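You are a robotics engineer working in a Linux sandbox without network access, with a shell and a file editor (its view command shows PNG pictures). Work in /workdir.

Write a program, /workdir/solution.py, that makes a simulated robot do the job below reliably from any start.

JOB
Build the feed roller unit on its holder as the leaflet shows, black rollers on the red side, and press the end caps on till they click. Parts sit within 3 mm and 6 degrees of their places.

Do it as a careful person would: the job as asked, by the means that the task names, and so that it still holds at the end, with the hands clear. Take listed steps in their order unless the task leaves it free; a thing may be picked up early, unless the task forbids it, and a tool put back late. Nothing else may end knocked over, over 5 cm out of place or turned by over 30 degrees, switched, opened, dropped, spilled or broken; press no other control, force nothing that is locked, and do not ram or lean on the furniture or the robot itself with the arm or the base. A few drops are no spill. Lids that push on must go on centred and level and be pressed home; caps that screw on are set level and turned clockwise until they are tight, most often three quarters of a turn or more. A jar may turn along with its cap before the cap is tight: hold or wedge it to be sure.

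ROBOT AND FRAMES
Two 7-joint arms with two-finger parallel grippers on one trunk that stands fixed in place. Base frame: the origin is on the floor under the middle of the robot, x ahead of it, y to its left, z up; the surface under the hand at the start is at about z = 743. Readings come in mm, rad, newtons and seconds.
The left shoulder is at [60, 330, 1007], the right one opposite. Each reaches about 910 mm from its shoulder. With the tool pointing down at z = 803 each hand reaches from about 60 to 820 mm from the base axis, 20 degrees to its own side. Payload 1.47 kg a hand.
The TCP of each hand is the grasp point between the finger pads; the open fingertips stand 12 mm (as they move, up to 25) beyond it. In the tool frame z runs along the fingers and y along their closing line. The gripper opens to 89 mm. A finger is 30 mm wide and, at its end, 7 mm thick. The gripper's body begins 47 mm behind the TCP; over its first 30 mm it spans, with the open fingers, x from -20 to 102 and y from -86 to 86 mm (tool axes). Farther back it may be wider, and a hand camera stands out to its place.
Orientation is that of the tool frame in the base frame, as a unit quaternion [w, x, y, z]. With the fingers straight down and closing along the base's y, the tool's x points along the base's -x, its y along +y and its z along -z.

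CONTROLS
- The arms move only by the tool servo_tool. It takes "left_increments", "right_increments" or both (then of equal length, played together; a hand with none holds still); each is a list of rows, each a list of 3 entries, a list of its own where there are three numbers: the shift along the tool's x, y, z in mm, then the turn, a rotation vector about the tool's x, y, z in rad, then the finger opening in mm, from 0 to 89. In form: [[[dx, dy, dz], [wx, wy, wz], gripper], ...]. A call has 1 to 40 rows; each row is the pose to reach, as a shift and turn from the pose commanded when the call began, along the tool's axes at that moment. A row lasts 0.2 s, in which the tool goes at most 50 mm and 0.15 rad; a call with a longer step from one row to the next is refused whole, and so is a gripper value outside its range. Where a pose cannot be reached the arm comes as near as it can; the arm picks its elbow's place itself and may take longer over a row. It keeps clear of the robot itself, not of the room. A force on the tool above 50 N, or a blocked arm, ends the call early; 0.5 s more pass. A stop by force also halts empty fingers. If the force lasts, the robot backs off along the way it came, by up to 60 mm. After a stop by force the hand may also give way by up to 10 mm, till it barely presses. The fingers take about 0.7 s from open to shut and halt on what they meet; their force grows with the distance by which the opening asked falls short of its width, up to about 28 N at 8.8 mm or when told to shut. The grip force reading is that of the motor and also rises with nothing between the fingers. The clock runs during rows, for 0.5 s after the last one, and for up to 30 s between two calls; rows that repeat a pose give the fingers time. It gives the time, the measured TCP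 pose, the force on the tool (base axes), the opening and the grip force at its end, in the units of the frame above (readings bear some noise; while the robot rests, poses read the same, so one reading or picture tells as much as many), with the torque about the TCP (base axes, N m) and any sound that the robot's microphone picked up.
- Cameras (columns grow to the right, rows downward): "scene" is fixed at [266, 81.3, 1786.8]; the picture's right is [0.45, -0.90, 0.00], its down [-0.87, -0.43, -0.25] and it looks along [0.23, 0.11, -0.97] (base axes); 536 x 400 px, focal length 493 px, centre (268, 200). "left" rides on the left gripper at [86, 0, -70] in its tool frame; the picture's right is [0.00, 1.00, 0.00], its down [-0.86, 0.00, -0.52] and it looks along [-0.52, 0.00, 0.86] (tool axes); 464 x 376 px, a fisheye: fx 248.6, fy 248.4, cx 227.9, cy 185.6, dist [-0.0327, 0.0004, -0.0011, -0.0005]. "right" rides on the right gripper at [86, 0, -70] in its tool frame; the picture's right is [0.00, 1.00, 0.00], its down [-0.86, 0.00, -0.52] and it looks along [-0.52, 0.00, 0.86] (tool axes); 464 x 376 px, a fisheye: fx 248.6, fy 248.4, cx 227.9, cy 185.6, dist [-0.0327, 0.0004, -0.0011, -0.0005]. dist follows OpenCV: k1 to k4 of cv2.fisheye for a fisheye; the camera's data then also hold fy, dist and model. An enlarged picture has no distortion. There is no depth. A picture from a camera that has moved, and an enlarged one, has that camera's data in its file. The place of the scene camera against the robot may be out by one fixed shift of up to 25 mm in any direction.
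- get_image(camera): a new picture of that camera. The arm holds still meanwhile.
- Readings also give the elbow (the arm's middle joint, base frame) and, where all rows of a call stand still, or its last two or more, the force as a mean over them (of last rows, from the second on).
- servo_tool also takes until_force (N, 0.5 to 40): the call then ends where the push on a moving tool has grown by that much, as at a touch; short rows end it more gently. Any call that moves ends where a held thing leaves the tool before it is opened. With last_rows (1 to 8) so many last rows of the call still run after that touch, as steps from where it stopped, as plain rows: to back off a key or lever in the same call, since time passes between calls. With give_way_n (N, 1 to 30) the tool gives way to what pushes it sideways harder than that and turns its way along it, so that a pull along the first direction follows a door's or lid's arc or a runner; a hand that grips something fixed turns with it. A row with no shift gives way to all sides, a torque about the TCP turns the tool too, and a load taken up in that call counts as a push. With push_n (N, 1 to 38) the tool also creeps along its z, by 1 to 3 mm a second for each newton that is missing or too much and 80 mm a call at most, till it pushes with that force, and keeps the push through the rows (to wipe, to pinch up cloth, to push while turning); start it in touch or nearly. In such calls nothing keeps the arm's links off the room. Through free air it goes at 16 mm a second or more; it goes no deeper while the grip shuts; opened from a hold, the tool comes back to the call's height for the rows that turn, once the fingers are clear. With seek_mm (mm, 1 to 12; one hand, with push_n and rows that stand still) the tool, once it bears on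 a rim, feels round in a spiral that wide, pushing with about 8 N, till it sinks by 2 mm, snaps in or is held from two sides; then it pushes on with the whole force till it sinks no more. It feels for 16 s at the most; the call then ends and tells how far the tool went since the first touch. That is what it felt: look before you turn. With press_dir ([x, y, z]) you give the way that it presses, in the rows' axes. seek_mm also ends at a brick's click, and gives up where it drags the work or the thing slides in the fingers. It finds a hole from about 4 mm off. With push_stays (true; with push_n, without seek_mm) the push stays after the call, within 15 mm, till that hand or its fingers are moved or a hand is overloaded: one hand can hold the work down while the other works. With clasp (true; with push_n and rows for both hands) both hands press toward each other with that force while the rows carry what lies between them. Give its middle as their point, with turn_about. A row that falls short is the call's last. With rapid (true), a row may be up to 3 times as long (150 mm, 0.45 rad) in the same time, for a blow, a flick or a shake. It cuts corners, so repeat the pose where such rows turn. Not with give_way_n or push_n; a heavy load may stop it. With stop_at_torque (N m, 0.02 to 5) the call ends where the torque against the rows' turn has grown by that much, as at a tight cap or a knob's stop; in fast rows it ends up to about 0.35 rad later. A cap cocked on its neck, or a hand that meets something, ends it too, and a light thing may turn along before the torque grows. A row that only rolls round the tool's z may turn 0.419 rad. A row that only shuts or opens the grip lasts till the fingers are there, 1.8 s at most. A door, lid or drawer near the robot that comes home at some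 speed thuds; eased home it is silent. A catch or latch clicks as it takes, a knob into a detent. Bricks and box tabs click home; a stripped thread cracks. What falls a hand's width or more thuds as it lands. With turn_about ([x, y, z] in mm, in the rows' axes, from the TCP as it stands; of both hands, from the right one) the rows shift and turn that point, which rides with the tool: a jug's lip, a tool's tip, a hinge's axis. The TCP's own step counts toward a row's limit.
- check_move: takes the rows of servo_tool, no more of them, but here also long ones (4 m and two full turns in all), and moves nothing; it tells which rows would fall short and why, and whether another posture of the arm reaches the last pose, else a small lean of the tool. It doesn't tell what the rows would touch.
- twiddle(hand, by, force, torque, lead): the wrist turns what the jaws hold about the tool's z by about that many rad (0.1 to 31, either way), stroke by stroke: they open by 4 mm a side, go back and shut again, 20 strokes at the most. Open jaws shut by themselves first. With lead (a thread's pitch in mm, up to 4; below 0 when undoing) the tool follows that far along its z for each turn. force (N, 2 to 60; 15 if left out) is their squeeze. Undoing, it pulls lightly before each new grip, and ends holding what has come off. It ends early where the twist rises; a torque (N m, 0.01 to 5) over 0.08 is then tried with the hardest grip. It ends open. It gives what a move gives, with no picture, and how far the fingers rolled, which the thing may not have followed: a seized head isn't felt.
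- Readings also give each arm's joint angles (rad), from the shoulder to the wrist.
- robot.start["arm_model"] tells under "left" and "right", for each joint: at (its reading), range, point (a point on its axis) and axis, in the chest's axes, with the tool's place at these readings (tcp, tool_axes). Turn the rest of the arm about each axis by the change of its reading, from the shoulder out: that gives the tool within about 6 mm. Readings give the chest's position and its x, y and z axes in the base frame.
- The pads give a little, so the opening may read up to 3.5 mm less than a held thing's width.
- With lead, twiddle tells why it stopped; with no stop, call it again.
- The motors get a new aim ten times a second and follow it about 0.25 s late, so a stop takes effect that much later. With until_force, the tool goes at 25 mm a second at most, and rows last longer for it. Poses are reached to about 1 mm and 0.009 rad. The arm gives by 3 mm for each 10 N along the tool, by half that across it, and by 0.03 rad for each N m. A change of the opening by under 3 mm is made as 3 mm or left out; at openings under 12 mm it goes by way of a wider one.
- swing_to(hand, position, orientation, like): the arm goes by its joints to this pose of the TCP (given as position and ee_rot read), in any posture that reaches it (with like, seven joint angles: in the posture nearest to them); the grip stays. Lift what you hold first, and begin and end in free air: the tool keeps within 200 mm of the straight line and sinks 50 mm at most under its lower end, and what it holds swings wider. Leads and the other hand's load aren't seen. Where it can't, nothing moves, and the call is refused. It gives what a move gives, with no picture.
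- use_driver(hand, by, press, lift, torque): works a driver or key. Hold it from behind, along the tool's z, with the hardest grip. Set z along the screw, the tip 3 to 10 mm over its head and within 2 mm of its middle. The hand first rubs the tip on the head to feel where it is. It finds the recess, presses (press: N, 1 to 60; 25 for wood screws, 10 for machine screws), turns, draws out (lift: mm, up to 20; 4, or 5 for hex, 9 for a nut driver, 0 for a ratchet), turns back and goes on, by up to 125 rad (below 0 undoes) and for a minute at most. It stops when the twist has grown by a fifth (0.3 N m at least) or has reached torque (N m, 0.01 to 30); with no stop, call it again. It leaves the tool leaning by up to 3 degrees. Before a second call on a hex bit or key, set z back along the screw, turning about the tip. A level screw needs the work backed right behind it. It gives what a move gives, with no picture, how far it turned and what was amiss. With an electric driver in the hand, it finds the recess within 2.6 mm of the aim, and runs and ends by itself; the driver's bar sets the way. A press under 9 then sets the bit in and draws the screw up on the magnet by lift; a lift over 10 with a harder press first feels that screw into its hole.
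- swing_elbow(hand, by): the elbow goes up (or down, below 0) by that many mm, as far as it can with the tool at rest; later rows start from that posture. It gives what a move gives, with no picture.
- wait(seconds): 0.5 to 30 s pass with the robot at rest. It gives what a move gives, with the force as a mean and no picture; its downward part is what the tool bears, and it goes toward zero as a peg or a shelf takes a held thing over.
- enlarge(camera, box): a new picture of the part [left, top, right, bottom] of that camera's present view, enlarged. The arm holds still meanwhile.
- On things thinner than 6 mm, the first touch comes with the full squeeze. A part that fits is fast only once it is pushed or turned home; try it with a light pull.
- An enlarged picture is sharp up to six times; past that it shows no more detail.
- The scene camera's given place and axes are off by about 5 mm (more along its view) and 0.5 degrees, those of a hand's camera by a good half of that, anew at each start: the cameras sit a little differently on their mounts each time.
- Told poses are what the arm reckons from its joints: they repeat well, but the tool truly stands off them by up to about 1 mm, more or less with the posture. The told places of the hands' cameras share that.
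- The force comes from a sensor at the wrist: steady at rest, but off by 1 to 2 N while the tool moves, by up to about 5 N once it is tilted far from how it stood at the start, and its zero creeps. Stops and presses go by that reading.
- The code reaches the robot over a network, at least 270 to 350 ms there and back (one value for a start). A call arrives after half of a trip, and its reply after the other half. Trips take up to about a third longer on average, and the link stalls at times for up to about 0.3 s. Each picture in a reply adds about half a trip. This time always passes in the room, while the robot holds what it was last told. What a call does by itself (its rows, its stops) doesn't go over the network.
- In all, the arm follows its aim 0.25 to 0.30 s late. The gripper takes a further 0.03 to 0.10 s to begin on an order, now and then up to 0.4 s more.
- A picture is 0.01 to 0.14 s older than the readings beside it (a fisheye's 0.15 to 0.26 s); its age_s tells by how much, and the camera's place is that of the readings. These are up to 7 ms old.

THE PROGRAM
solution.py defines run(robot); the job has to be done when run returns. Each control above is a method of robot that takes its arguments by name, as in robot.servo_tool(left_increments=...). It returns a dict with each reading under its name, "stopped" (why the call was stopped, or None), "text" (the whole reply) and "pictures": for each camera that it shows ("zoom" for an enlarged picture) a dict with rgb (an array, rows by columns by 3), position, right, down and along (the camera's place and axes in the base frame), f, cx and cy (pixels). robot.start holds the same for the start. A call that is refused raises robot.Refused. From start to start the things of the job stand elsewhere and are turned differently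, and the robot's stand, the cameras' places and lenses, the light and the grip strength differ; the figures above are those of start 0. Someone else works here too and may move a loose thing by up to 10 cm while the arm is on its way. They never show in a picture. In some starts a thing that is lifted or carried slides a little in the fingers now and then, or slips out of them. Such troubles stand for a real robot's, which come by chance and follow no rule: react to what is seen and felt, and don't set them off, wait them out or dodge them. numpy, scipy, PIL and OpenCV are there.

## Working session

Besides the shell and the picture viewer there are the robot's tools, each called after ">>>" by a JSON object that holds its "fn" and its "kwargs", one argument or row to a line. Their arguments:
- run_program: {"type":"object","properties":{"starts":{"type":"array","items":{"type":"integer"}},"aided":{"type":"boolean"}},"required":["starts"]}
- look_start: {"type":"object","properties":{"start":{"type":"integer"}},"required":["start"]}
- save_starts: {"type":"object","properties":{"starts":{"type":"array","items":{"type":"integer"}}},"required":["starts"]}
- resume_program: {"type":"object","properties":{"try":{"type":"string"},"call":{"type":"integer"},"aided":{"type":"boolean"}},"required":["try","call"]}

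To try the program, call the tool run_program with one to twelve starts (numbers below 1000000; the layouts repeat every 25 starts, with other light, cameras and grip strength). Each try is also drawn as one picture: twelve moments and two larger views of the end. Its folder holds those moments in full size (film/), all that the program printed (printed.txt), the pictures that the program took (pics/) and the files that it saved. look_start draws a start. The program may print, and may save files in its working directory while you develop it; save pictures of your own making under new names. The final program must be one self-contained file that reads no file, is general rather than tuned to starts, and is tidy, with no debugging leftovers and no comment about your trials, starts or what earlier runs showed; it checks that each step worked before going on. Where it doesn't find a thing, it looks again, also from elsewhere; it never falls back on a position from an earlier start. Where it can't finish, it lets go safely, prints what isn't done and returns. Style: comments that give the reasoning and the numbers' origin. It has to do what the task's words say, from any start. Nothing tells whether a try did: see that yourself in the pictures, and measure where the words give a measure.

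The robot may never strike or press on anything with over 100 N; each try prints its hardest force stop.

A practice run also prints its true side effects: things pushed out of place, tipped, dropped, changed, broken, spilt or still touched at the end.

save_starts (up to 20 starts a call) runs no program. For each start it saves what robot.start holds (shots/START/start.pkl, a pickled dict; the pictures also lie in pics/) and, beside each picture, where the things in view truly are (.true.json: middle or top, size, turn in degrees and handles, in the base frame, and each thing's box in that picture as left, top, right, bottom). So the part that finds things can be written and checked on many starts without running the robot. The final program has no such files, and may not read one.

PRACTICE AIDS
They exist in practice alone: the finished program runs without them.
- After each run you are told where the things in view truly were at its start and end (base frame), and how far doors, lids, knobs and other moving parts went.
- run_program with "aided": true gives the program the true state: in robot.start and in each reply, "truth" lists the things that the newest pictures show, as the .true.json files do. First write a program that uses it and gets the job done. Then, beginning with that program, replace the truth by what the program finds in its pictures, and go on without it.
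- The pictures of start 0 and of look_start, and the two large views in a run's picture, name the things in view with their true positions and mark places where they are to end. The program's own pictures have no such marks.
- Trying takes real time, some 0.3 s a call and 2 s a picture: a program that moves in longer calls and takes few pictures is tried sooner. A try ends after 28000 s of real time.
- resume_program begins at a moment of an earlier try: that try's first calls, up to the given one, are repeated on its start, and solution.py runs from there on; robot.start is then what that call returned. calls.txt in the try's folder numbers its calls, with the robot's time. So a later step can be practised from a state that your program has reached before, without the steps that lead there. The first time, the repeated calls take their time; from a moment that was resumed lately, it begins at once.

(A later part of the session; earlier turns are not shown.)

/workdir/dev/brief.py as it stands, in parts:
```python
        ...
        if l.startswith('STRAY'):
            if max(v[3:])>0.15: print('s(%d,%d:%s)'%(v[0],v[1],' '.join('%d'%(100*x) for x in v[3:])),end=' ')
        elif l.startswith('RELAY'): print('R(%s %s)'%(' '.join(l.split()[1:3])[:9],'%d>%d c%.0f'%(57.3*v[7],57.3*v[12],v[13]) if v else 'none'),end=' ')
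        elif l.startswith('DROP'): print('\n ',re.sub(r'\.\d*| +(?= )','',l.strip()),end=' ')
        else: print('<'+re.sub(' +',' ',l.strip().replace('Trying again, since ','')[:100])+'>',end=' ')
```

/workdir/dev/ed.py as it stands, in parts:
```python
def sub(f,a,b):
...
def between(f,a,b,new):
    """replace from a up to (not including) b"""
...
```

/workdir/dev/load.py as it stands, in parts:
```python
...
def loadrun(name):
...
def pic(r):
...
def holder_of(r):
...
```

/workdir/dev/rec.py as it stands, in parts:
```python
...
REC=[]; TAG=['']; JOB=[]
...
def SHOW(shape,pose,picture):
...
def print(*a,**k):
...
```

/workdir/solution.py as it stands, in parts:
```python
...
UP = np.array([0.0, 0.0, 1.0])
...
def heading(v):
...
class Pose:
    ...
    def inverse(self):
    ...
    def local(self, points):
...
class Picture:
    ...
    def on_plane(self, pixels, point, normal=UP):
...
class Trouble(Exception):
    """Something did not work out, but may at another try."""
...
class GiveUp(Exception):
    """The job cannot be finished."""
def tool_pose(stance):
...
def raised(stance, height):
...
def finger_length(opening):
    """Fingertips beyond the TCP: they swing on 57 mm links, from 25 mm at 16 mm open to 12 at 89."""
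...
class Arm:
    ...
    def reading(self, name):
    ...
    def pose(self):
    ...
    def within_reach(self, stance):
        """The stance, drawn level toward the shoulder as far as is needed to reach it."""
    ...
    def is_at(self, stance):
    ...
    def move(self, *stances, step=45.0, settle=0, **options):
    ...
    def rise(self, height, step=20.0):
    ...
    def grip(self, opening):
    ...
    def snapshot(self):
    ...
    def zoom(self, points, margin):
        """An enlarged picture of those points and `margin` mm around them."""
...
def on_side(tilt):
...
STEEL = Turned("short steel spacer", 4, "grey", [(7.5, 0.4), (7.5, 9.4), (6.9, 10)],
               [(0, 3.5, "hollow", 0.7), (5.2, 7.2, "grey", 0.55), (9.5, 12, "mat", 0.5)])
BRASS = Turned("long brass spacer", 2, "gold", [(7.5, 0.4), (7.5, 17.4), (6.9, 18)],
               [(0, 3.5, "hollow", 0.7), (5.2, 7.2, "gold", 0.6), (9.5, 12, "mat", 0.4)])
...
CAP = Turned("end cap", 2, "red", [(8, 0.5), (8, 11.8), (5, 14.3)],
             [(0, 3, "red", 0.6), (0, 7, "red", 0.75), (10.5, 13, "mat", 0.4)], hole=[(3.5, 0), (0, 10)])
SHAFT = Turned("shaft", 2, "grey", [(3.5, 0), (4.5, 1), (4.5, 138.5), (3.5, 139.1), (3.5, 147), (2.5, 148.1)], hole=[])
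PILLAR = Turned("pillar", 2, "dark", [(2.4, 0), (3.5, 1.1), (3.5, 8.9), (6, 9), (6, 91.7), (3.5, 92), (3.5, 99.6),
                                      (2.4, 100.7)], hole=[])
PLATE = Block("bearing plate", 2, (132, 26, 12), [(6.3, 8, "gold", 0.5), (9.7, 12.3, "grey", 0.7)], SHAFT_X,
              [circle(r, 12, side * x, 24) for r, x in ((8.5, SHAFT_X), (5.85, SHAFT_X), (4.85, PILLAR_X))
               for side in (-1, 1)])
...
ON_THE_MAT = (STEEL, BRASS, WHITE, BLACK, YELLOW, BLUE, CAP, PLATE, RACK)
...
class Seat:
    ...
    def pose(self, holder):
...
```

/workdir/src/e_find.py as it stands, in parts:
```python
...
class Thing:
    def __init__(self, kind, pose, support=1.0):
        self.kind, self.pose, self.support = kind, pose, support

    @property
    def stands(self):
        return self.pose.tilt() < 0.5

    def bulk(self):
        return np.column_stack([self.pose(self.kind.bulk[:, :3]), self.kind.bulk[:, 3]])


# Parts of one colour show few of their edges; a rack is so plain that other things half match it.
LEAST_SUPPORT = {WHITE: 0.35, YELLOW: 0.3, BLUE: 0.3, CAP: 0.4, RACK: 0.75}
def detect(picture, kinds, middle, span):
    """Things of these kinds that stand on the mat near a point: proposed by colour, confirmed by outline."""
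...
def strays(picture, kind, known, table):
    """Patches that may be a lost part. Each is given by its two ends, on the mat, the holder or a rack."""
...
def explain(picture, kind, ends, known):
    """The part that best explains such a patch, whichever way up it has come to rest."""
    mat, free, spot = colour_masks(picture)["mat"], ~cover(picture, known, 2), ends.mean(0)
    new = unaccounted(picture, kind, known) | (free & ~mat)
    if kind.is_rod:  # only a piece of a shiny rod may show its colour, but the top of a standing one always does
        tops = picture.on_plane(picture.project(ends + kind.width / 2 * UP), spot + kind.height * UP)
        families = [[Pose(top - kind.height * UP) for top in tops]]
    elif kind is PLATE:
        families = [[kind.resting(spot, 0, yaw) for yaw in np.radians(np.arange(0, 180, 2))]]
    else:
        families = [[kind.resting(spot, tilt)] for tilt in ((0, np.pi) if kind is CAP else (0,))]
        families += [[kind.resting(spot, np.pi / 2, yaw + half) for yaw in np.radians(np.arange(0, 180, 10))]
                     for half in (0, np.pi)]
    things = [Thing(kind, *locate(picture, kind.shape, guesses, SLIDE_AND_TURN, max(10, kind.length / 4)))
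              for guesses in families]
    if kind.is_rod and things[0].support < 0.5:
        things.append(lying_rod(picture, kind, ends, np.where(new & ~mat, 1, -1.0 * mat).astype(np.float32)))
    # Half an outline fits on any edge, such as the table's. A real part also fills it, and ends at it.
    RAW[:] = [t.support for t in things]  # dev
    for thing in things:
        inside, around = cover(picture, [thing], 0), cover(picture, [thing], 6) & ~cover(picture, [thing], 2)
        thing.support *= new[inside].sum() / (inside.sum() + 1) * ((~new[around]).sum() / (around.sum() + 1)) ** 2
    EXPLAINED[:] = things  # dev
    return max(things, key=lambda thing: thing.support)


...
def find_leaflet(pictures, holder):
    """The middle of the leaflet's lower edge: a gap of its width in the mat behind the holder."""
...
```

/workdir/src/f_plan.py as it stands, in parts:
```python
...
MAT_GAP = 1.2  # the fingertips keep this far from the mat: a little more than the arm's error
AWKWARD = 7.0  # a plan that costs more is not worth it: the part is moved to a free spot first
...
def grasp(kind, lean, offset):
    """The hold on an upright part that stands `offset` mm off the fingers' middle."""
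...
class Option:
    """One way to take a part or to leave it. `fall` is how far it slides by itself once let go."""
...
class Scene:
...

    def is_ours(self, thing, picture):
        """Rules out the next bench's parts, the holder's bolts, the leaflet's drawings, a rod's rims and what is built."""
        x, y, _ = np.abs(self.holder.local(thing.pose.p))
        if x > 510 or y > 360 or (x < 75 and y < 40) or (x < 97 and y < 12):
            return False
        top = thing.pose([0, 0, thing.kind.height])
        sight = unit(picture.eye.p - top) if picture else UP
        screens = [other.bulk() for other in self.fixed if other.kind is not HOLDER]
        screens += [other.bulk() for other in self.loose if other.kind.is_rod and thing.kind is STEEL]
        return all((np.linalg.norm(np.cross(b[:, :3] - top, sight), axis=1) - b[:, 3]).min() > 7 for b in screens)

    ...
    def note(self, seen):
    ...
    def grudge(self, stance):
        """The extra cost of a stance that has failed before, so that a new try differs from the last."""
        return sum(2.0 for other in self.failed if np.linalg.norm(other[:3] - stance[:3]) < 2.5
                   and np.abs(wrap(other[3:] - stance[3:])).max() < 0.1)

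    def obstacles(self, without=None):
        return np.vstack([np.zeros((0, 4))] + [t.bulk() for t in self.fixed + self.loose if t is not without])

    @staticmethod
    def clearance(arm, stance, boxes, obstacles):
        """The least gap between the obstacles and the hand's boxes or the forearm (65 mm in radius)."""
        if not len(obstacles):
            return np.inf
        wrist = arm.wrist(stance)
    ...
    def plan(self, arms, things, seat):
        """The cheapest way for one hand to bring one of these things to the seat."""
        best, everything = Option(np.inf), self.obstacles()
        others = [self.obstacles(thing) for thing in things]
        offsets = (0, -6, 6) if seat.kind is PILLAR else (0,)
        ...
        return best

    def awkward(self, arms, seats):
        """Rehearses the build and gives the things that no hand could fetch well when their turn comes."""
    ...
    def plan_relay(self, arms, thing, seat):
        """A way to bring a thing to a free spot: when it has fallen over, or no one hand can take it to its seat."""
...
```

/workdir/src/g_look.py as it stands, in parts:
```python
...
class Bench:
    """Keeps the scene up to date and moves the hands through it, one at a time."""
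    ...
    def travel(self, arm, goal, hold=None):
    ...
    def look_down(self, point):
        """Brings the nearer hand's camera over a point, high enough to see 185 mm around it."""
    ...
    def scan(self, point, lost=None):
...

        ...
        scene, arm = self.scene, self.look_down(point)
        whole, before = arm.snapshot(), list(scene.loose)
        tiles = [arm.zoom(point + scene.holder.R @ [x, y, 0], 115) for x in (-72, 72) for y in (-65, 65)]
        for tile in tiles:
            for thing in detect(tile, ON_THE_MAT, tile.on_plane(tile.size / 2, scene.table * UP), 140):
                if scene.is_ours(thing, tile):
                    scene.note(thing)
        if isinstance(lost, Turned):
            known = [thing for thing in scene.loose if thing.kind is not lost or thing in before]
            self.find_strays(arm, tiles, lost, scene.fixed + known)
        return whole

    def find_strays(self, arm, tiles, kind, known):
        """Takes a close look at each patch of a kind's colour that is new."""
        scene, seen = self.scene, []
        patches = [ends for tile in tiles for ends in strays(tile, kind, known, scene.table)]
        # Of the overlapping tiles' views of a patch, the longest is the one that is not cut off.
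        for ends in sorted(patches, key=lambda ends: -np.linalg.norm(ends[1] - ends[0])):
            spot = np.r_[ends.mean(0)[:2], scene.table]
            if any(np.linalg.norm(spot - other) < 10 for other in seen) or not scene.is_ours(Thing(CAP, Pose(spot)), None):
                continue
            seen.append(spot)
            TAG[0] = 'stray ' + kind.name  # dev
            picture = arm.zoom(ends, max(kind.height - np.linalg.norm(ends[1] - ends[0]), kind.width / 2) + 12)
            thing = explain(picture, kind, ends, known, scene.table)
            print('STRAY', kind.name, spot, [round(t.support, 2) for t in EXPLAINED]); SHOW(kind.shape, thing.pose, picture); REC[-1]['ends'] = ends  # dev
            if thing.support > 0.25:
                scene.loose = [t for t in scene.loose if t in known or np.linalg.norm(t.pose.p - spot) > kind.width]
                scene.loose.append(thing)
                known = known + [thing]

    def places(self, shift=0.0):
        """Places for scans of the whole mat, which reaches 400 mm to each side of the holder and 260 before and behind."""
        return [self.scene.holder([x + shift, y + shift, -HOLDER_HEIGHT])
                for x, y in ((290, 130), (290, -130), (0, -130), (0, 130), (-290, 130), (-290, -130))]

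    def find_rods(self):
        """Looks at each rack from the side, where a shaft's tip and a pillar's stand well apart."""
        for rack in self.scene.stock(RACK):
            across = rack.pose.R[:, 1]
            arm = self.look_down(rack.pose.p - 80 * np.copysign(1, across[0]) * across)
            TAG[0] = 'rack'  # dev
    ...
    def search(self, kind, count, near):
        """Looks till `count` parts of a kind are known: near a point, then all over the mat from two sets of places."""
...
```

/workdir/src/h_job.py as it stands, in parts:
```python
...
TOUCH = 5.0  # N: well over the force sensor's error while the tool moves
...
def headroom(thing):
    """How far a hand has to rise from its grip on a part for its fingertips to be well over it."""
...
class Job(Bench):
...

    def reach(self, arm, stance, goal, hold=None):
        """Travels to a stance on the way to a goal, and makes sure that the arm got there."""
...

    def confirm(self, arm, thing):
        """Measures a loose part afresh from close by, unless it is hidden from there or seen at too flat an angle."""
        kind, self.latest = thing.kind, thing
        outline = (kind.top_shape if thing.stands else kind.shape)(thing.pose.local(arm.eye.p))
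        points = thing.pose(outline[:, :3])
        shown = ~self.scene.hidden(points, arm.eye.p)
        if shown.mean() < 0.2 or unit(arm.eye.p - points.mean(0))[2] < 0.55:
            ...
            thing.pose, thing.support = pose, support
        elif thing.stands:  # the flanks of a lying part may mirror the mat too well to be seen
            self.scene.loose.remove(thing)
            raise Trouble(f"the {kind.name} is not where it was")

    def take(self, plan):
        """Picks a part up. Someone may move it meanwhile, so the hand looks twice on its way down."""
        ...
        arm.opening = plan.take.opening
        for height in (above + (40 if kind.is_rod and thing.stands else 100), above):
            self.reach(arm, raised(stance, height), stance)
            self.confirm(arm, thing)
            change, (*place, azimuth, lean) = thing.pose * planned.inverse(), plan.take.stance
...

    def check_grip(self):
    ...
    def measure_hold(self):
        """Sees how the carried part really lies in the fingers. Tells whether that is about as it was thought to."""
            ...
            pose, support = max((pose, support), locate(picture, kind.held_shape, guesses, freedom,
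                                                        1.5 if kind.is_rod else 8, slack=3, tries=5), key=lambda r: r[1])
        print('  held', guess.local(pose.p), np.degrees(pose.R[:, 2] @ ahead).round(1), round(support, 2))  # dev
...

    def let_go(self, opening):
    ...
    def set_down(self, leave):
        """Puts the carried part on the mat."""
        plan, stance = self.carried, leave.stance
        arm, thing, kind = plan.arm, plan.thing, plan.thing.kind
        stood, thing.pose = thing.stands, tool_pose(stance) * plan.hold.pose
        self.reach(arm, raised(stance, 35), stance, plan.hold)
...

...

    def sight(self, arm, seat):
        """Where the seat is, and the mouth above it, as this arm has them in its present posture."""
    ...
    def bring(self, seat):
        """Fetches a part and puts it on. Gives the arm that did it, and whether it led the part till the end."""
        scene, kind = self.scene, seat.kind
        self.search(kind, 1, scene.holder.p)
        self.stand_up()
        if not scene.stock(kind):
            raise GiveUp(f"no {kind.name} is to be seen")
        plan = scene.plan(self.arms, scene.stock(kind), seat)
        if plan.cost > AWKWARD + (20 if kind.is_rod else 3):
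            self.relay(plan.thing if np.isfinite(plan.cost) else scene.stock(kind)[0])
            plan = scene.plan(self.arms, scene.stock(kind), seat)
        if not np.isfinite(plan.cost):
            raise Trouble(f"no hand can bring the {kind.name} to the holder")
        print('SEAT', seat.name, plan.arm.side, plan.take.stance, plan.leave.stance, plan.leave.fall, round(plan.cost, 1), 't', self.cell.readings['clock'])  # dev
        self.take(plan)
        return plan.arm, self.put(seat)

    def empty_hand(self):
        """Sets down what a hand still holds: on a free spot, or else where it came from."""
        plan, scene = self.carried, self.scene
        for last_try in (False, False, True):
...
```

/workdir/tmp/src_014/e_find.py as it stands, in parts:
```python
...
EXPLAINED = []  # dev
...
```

View /workdir/tmp/a.png

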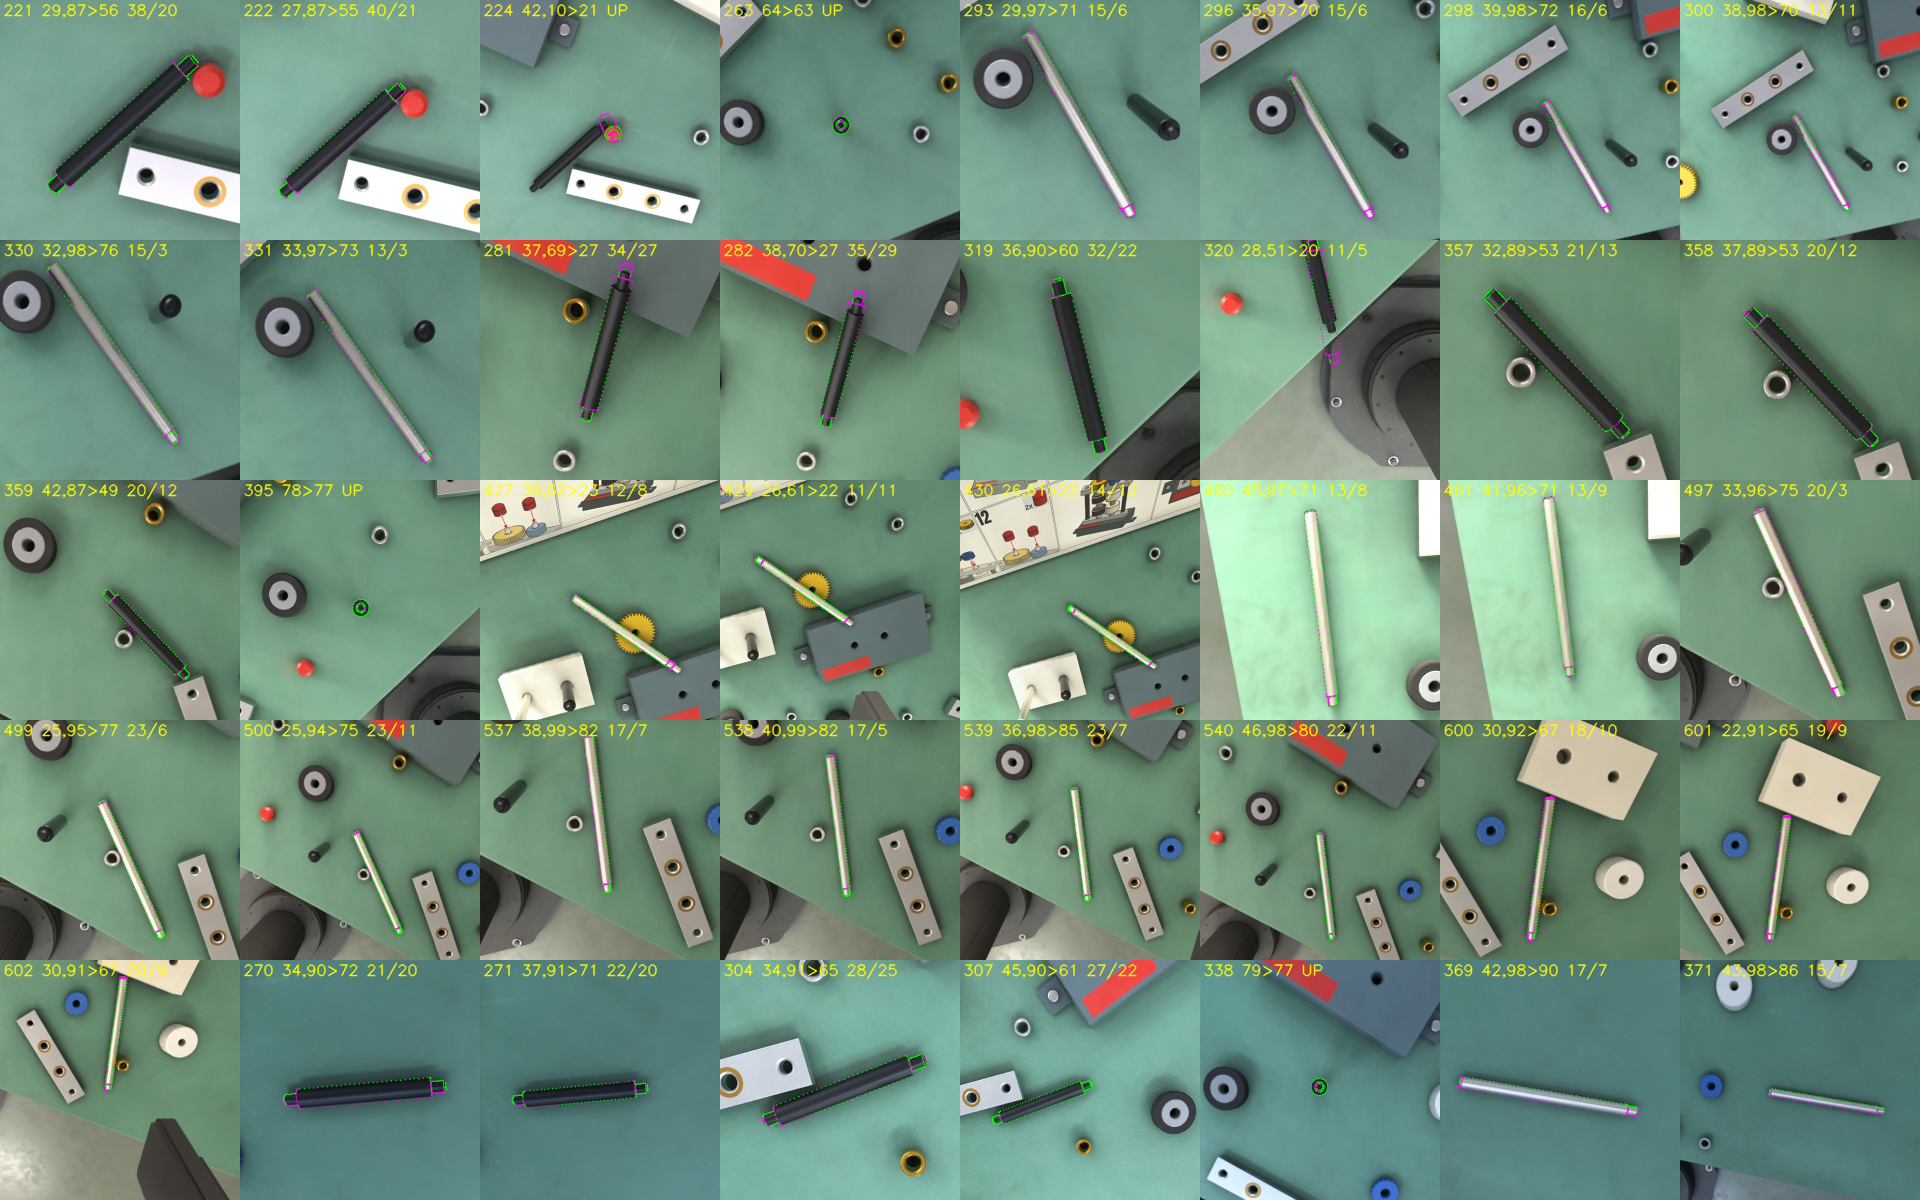

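```bash
cd /workdir && PYTHONPATH=dev python3 - <<'E'
from ed import *
sub('e_find.py','things[0].support < 0.5:','things[0].support < 0.55:  # the end of a lying rod alone gives up to 0.46')
sub('e_find.py','''        self.kind, self.pose, self.support = kind, pose, support

    @property
    def stands(self):
        return self.pose.tilt() < 0.5
''','''        self.kind, self.pose, self.support = kind, pose, support
        self.propped = False  # it has fallen, and one of its ends may lie on something

    @property
    def stands(self):
        return self.pose.tilt() < 0.5 and not self.propped

    @property
    def middle(self):
        return self.pose([0, 0, self.kind.height / 2])
''')
between('f_plan.py','    def is_ours(','        top = thing.pose(','''    def is_on_bench(self, point):
        """Rules out the next bench's parts and the holder's bolts, which look like spacers."""
        x, y, _ = np.abs(self.holder.local(point))
        return x < 510 and y < 360 and not (x < 97 and y < 12)

    def is_ours(self, thing, picture):
        """Rules out also the leaflet's drawings, a rod's rims and what is built."""
        if not self.is_on_bench(thing.pose.p) or np.all(np.abs(self.holder.local(thing.pose.p)[:2]) < [75, 40]):
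            return False
''')
sub('f_plan.py','''    @staticmethod
    def clearance(''','''    def room(self, thing):
        """The gap between a thing and the others, as seen from above."""
        bulk = thing.bulk()
        return (cKDTree(self.obstacles(thing)[:, :2]).query(bulk[:, :2])[0] - bulk[:, 3]).min()

    @staticmethod
    def clearance(''')
sub('f_plan.py','''        best, everything = Option(np.inf), self.obstacles()
''','''        best, everything, things = Option(np.inf), self.obstacles(), [thing for thing in things if not thing.propped]
''')
sub('f_plan.py','''    if thing.stands:
        return {0.0: [grasp(kind, lean, offset) for lean in leans for offset in offsets]}
    tilt, skews = np.pi / 2 if on_side(thing.pose.tilt()) else np.pi, np.radians(np.arange(0, 360, 15))
''','''    tilt, skews = round(thing.pose.tilt() * 2 / np.pi) * np.pi / 2, np.radians(np.arange(0, 360, 15))
    if not tilt:
        return {tilt: [grasp(kind, lean, offset) for lean in leans for offset in offsets]}
''')
between('g_look.py','        whole, before = arm.snapshot()','    def places(','''        whole, before = arm.snapshot(), list(scene.loose)
        tiles = [arm.zoom(point + scene.holder.R @ [x, y, 0], 115) for x in (-72, 72) for y in (-65, 65)]
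        if lost:  # it may have pushed other things, so what was seen earlier counts for less
            for thing in before:
                thing.support *= 0.7
        for tile in tiles:
            for thing in detect(tile, ON_THE_MAT, tile.on_plane(tile.size / 2, scene.table * UP), 140):
                if scene.is_ours(thing, tile):
                    scene.note(thing)
        if lost:
            known = [thing for thing in scene.loose if thing.kind is not lost or thing in before]
            self.find_strays(arm, tiles, lost, scene.fixed + known)
        return whole

    def examine(self, arm, kind, ends, known):
        """Takes a close look at a patch. Gives the part that it is, if any."""
        size, length = max(kind.length, kind.height), np.linalg.norm(ends[1] - ends[0])
        TAG[0] = 'stray ' + kind.name  # dev
        picture = arm.zoom(ends, max(size - length, kind.width / 2) + 14)
        thing = explain(picture, kind, ends, known)
        print('STRAY', kind.name, self.scene.holder.local(ends.mean(0)) + 26 * UP, [round(t.support, 2) for t in EXPLAINED]); SHOW(kind.shape, thing.pose, picture); REC[-1].update(ends=ends, known=[(t.kind.name, t.pose.p, t.pose.R) for t in known], support=thing.support)  # dev
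        return thing if thing.support > 0.22 and self.scene.is_on_bench(thing.middle) else None

    def find_strays(self, arm, tiles, kind, known):
        """Examines each patch of a kind's colour that is new."""
        scene, spots, found = self.scene, [], []
        patches = [ends for tile in tiles for ends in strays(tile, kind, known, scene.table)]
        # Of the overlapping tiles' views of a patch, the longest is the one that is not cut off.
        for ends in sorted(patches, key=lambda ends: -np.linalg.norm(ends[1] - ends[0])):
            if scene.is_on_bench(ends.mean(0)) and all(np.linalg.norm(ends.mean(0) - spot) > 10 for spot in spots):
                spots.append(ends.mean(0))
                found += filter(None, [self.examine(arm, kind, ends, known + found)])
        for thing in found:
            if kind is PLATE or not thing.stands:
                # Only from right above does a part that is propped up show where it is.
                long_way = thing.pose.R @ [kind.length, 0, kind.height] if kind is PLATE else thing.pose.R[:, 2] * kind.height
                spot = thing.middle - UP * (kind.width if on_side(thing.pose.tilt()) else kind.height) / 2
                thing = self.examine(self.look_down(spot), kind, spot + np.outer([-0.5, 0.5], long_way * [1, 1, 0]), known)
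            if thing:
                scene.loose = [t for t in scene.loose if t in known or np.linalg.norm(t.middle - thing.middle) > kind.width]
                thing.propped = (kind is PLATE or (kind.is_rod and not thing.stands)) and scene.room(thing) < 5
                scene.loose.append(thing)

''')
between('h_job.py','    def reach(self','    def confirm(','''    def settle(self, arm, stance, goal):
        """Makes sure that the arm gets to a stance close by, on its way to a goal."""
        for _ in range(2):
            if not arm.is_at(arm.within_reach(stance)):
                arm.move(stance, settle=1)
        if not arm.is_at(arm.within_reach(stance)):
            self.scene.failed.append(goal)
            raise Trouble(f"the {arm.side} arm fell short")

    def reach(self, arm, stance, goal, hold=None):
        self.travel(arm, stance, hold)
        self.settle(arm, stance, goal)

''')
sub('h_job.py','''        kind, self.latest = thing.kind, thing
''','''        kind, self.latest = thing.kind, thing
        if thing.propped or (kind.is_rod and not thing.stands):
            return  # the look from right above has told more than an outline would
''')
sub('h_job.py','''        for height in (above + (40 if kind.is_rod and thing.stands else 100), above):
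            self.reach(arm, raised(stance, height), stance)
''','''        for approach, height in ((self.reach, above + (40 if kind.is_rod else 100)), (self.settle, above)):
            approach(arm, raised(stance, height), stance)
''')
sub('h_job.py','1.5 if kind.is_rod else 8, slack=3','3 if kind.is_rod else 8, slack=3')
between('h_job.py','        arm, thing, kind = plan.arm, plan.thing, plan.thing.kind\n        stood,','    def sight(','''        arm, kind, stood = plan.arm, plan.thing.kind, plan.thing.stands
        placed = Thing(kind, tool_pose(stance) * plan.hold.pose)
        self.reach(arm, raised(stance, 35), stance, plan.hold)
        if stood:
            with suppress(Trouble):
                self.measure_hold()
            stance = plan.hold.stance(placed.pose.p, stance[3])
        self.check_grip()
        # After a quarter turn, the fingertips come to the mat before the part does.
        tips = tool_pose(stance)([(x, 0, finger_length(plan.hold.narrowest)) for x in (-15, 15)])[:, 2].min()
        lowest = raised(stance, max(-1.5, self.scene.table + MAT_GAP - tips))
        arm.move(raised(lowest, 10))
        arm.move(lowest, step=2, until_force=TOUCH)
        self.let_go(leave.opening)
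        self.latest = placed
        arm.rise(headroom(placed))
        if stood and not kind.is_rod:
            self.scene.loose.append(placed)
        else:  # it may have rolled or toppled
            self.find_again(placed)

    def find_again(self, thing):
        """Looks for a part that has got away. Tells whether all that are needed of its kind are now known."""
        needed = sum(seat.kind is thing.kind for seat in self.seats)
        self.search(thing.kind, needed, thing.middle)
        return len(self.scene.stock(thing.kind)) >= needed

    def relay(self, thing):
        """Moves a part to a free spot, and tells whether a hand could."""
        if thing.stands:  # room may be tight, so it is first measured from right above
            self.confirm(self.look_down(thing.pose.p), thing)
        plan = self.scene.plan_relay(self.arms, thing, self.seats[0])
        print('RELAY', thing.kind.name, *([plan.arm.side, plan.hold.origin, plan.take.stance, plan.leave.stance] if np.isfinite(plan.cost) else []), round(plan.cost, 1))  # dev
        if np.isfinite(plan.cost):
            self.take(plan)
            self.set_down(plan.leave)
        return np.isfinite(plan.cost)

    def make_room(self):
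        """Moves the parts that stand awkwardly, while nothing is built that would be in the hand's way."""
        for thing in self.scene.awkward(self.arms, self.seats):
            self.relay(thing)

    def stand_up(self):
        """Stands fallen parts up, but for rods. A cap on its head takes two quarter turns, and may topple again."""
        for _ in range(8):
            fallen = [thing for thing in self.scene.loose if not (thing.stands or thing.kind.is_rod)]
            if not any(self.relay(thing) for thing in fallen):
                return

''')
between('h_job.py','        scene, kind = self.scene, seat.kind\n        self.search(kind, 1,',"        print('SEAT'",'''        scene, kind = self.scene, seat.kind
        for moves in range(4):
            self.search(kind, 1, scene.holder.p)
            self.stand_up()
            stock = scene.stock(kind)
            if not stock:
                raise GiveUp(f"no {kind.name} is to be seen")
            plan = scene.plan(self.arms, stock, seat)
            possible = np.isfinite(plan.cost)
            if possible and (moves or kind.is_rod or plan.cost < AWKWARD + 3):
                break
            if moves == 3 or not any(self.relay(thing) for thing in ([plan.thing] if possible else stock)):
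                break
        if not possible:
            # Perhaps it was seen wrongly, so it is forgotten and looked for anew.
            scene.loose, self.latest = [thing for thing in scene.loose if thing is not stock[0]], stock[0]
            raise Trouble(f"no hand can get at the {kind.name}")
''')
E
cat > dev/drop.py <<'E'

# ---- dev only: lets go of parts on their way, to practise the recovery
_travel=Bench.travel; _play=Arm.play; _DROP=dict(now=False,done=set(),rng=None)
def _chance(kind): return {SHAFT:0.5,PILLAR:0.6,PLATE:0.6,CAP:0.5,STEEL:0.25,BRASS:0.4}.get(kind,0.3)
def _drop_travel(self,arm,goal,hold=None):
    if hold and sys._getframe(2).f_code.co_name=='put' and len(self.seats) not in _DROP['done']:
        _DROP['rng']=_DROP['rng'] or np.random.default_rng(int(self.scene.table*1e4))
        _DROP['done'].add(len(self.seats)); _DROP['now']=_DROP['rng'].random()<_chance(hold.kind)
    return _travel(self,arm,goal,hold)
def _drop_play(self,rows,**o):
    if _DROP['now'] and self.opening==0:
        _DROP['now']=False; rows=list(rows); k=int(_DROP['rng'].integers(2,len(rows)))
        _play(self,rows[:k]); self.opening=float(self.reading('width'))+12; _play(self,rows[k:k+2])
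        print('DROP',JOB[0].carried.thing.kind.name,JOB[0].scene.holder.local((self.pose*JOB[0].carried.hold.pose).p)+26*UP)
        self.grip(0); self.cell.readings['stopped']='drop'; return False
    return _play(self,rows,**o)
Bench.travel=_drop_travel; Arm.play=_drop_play
E
python3 - <<'E'
s=open('/workdir/dev/brief.py').read()
s=s.replace("'s(%d,%d:%s)'%(v[0],v[1],","'s(%d,%d%s:%s)'%(v[0],v[1],'^' if v[2]>9 else '',")
s=s.replace("        else: print('<'","        elif '(drop)' in l or (l.startswith('LOST') and '(drop)' in prev): pass\n        else: print('<'")
s=s.replace("[:100])+'>',end=' ')","[:70])+'>',end=' ')\n        prev=l")
open('/workdir/dev/brief.py','w').write(s)
E
cat > dev/lint.py <<'E'
import ast,sys,builtins,re
src=open('/workdir/solution.py').read(); t=ast.parse(src)
defs=set(dir(builtins))
for n in ast.walk(t):
    if isinstance(n,(ast.FunctionDef,ast.ClassDef)): defs.add(n.name)
    elif isinstance(n,ast.Name) and not isinstance(n.ctx,ast.Load): defs.add(n.id)
    elif isinstance(n,ast.arg): defs.add(n.arg)
    elif isinstance(n,ast.alias): defs.add((n.asname or n.name).split('.')[0])
    elif isinstance(n,ast.ExceptHandler) and n.name: defs.add(n.name)
import symtable
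top=symtable.symtable(src,'s','exec'); G={s.get_name() for s in top.get_symbols() if s.is_assigned() or s.is_imported() or s.is_namespace()}|set(dir(builtins))
def walk(tb):
    for s in tb.get_symbols():
        if s.is_global() and s.is_referenced() and s.get_name() not in G: print('undefined',tb.get_name(),s.get_name())
        if tb.get_type()=='function' and s.is_local() and not s.is_referenced() and not s.get_name().startswith(('_','.','self')) and not any(s.get_name() in c.get_frees() for c in tb.get_children() if c.get_type()=='function'): print('unused local',tb.get_name(),s.get_name())
    for c in tb.get_children(): walk(c)
walk(top)
for n in ast.walk(t):
    if isinstance(n,(ast.FunctionDef,ast.ClassDef)) and not n.name.startswith('__') and len(re.findall(r'\b'+n.name+r'\b',src))<2 and n.name!='run': print('unused',n.name)
for g in G-set(dir(builtins)):
    if len(re.findall(r'\b'+g+r'\b',src))<2 and g!='run': print('unused',g)
print('long lines',[i+1 for i,l in enumerate(src.split('\n')) if len(l)>120], 'lines',src.count('\n'))
E
./build.sh; python3 dev/lint.py; ./build.sh dev/rec.py dev/drop.py
cd dev; python3 - <<'E'
from load import *
R=loadrun('014_start30')['rec']; W=[r for r in R if r['name']!='zoom'][2:8]; H=holder_of([r for r in R if r['hand']=='left'][0])
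a=find_leaflet([pic(r) for r in W],H); print(H.local(a.p),np.degrees(heading((H.inverse()*a).R[:,0])))
b=pickle.load(open('/workdir/dev/scenes.pkl','rb'))[5]; print(H.local(b[2]),np.degrees(heading(H.R.T@b[3][:,0])))
E
python3 t_plan.py 19 24
```

```text
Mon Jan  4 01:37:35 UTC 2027
unused local locate freedom
unused local shifts size
unused local turns size
unused local rectangle step
unused local retrace twist
unused local block_points x
unused local guesses spot
unused local leaflet_seats z
unused local leaflet_seats step
unused local holder_in middle
unused local misses holder
unused local misses mount
unused local unaccounted known
unused local unaccounted masks
unused local explain half
unused local stances axes
unused local stances holder
unused local relay_holds offsets
unused local relay_holds skews
unused local hidden along
unused local obstacles without
unused local plan offsets
unused local plan_relay seat
unused local plan_relay turners
unused local look_down eye
unused local calibrate lift
unused local calibrate side
unused local calibrate lean
unused local calibrate height
unused local places shift
unused local height_off eye
unused local press_cap tip
long lines [754, 864, 895, 1384, 1437, 1439, 1441, 1446] lines 1869
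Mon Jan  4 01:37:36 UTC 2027
[ -98.31 -206.86  -26.  ] 4.0
[ -94.52 -204.63  -22.3 ] 4.752606974567121
19 10s [short [-45.  50.] 4.2 r0 x12] r0/0 r21/0 r0/60 r0/48 r0/48 r0/36 r0/36 r0/12 r14/0 r0/0 r0/0 r0/0 r0/0 r7/0 r0/0 r0/0
24 16s [beari [ 49. 118.] 1.2 l0 x0] [short [ -39. -102.] 4.4 r28 x-12] [short [ -1. -50.] 14.1 l14 x-13] l7/0 r7/0 l14/60(7) l14/44 r14/44 l7/32 r14/28 l14/8 l7/0 r14/0 l7/0 r14/0 l0/0 r0/0 l14/0 l7/0
```

```bash
cd /workdir && sed -i "/unused local/d" dev/lint.py
```

```text
(no output)
```

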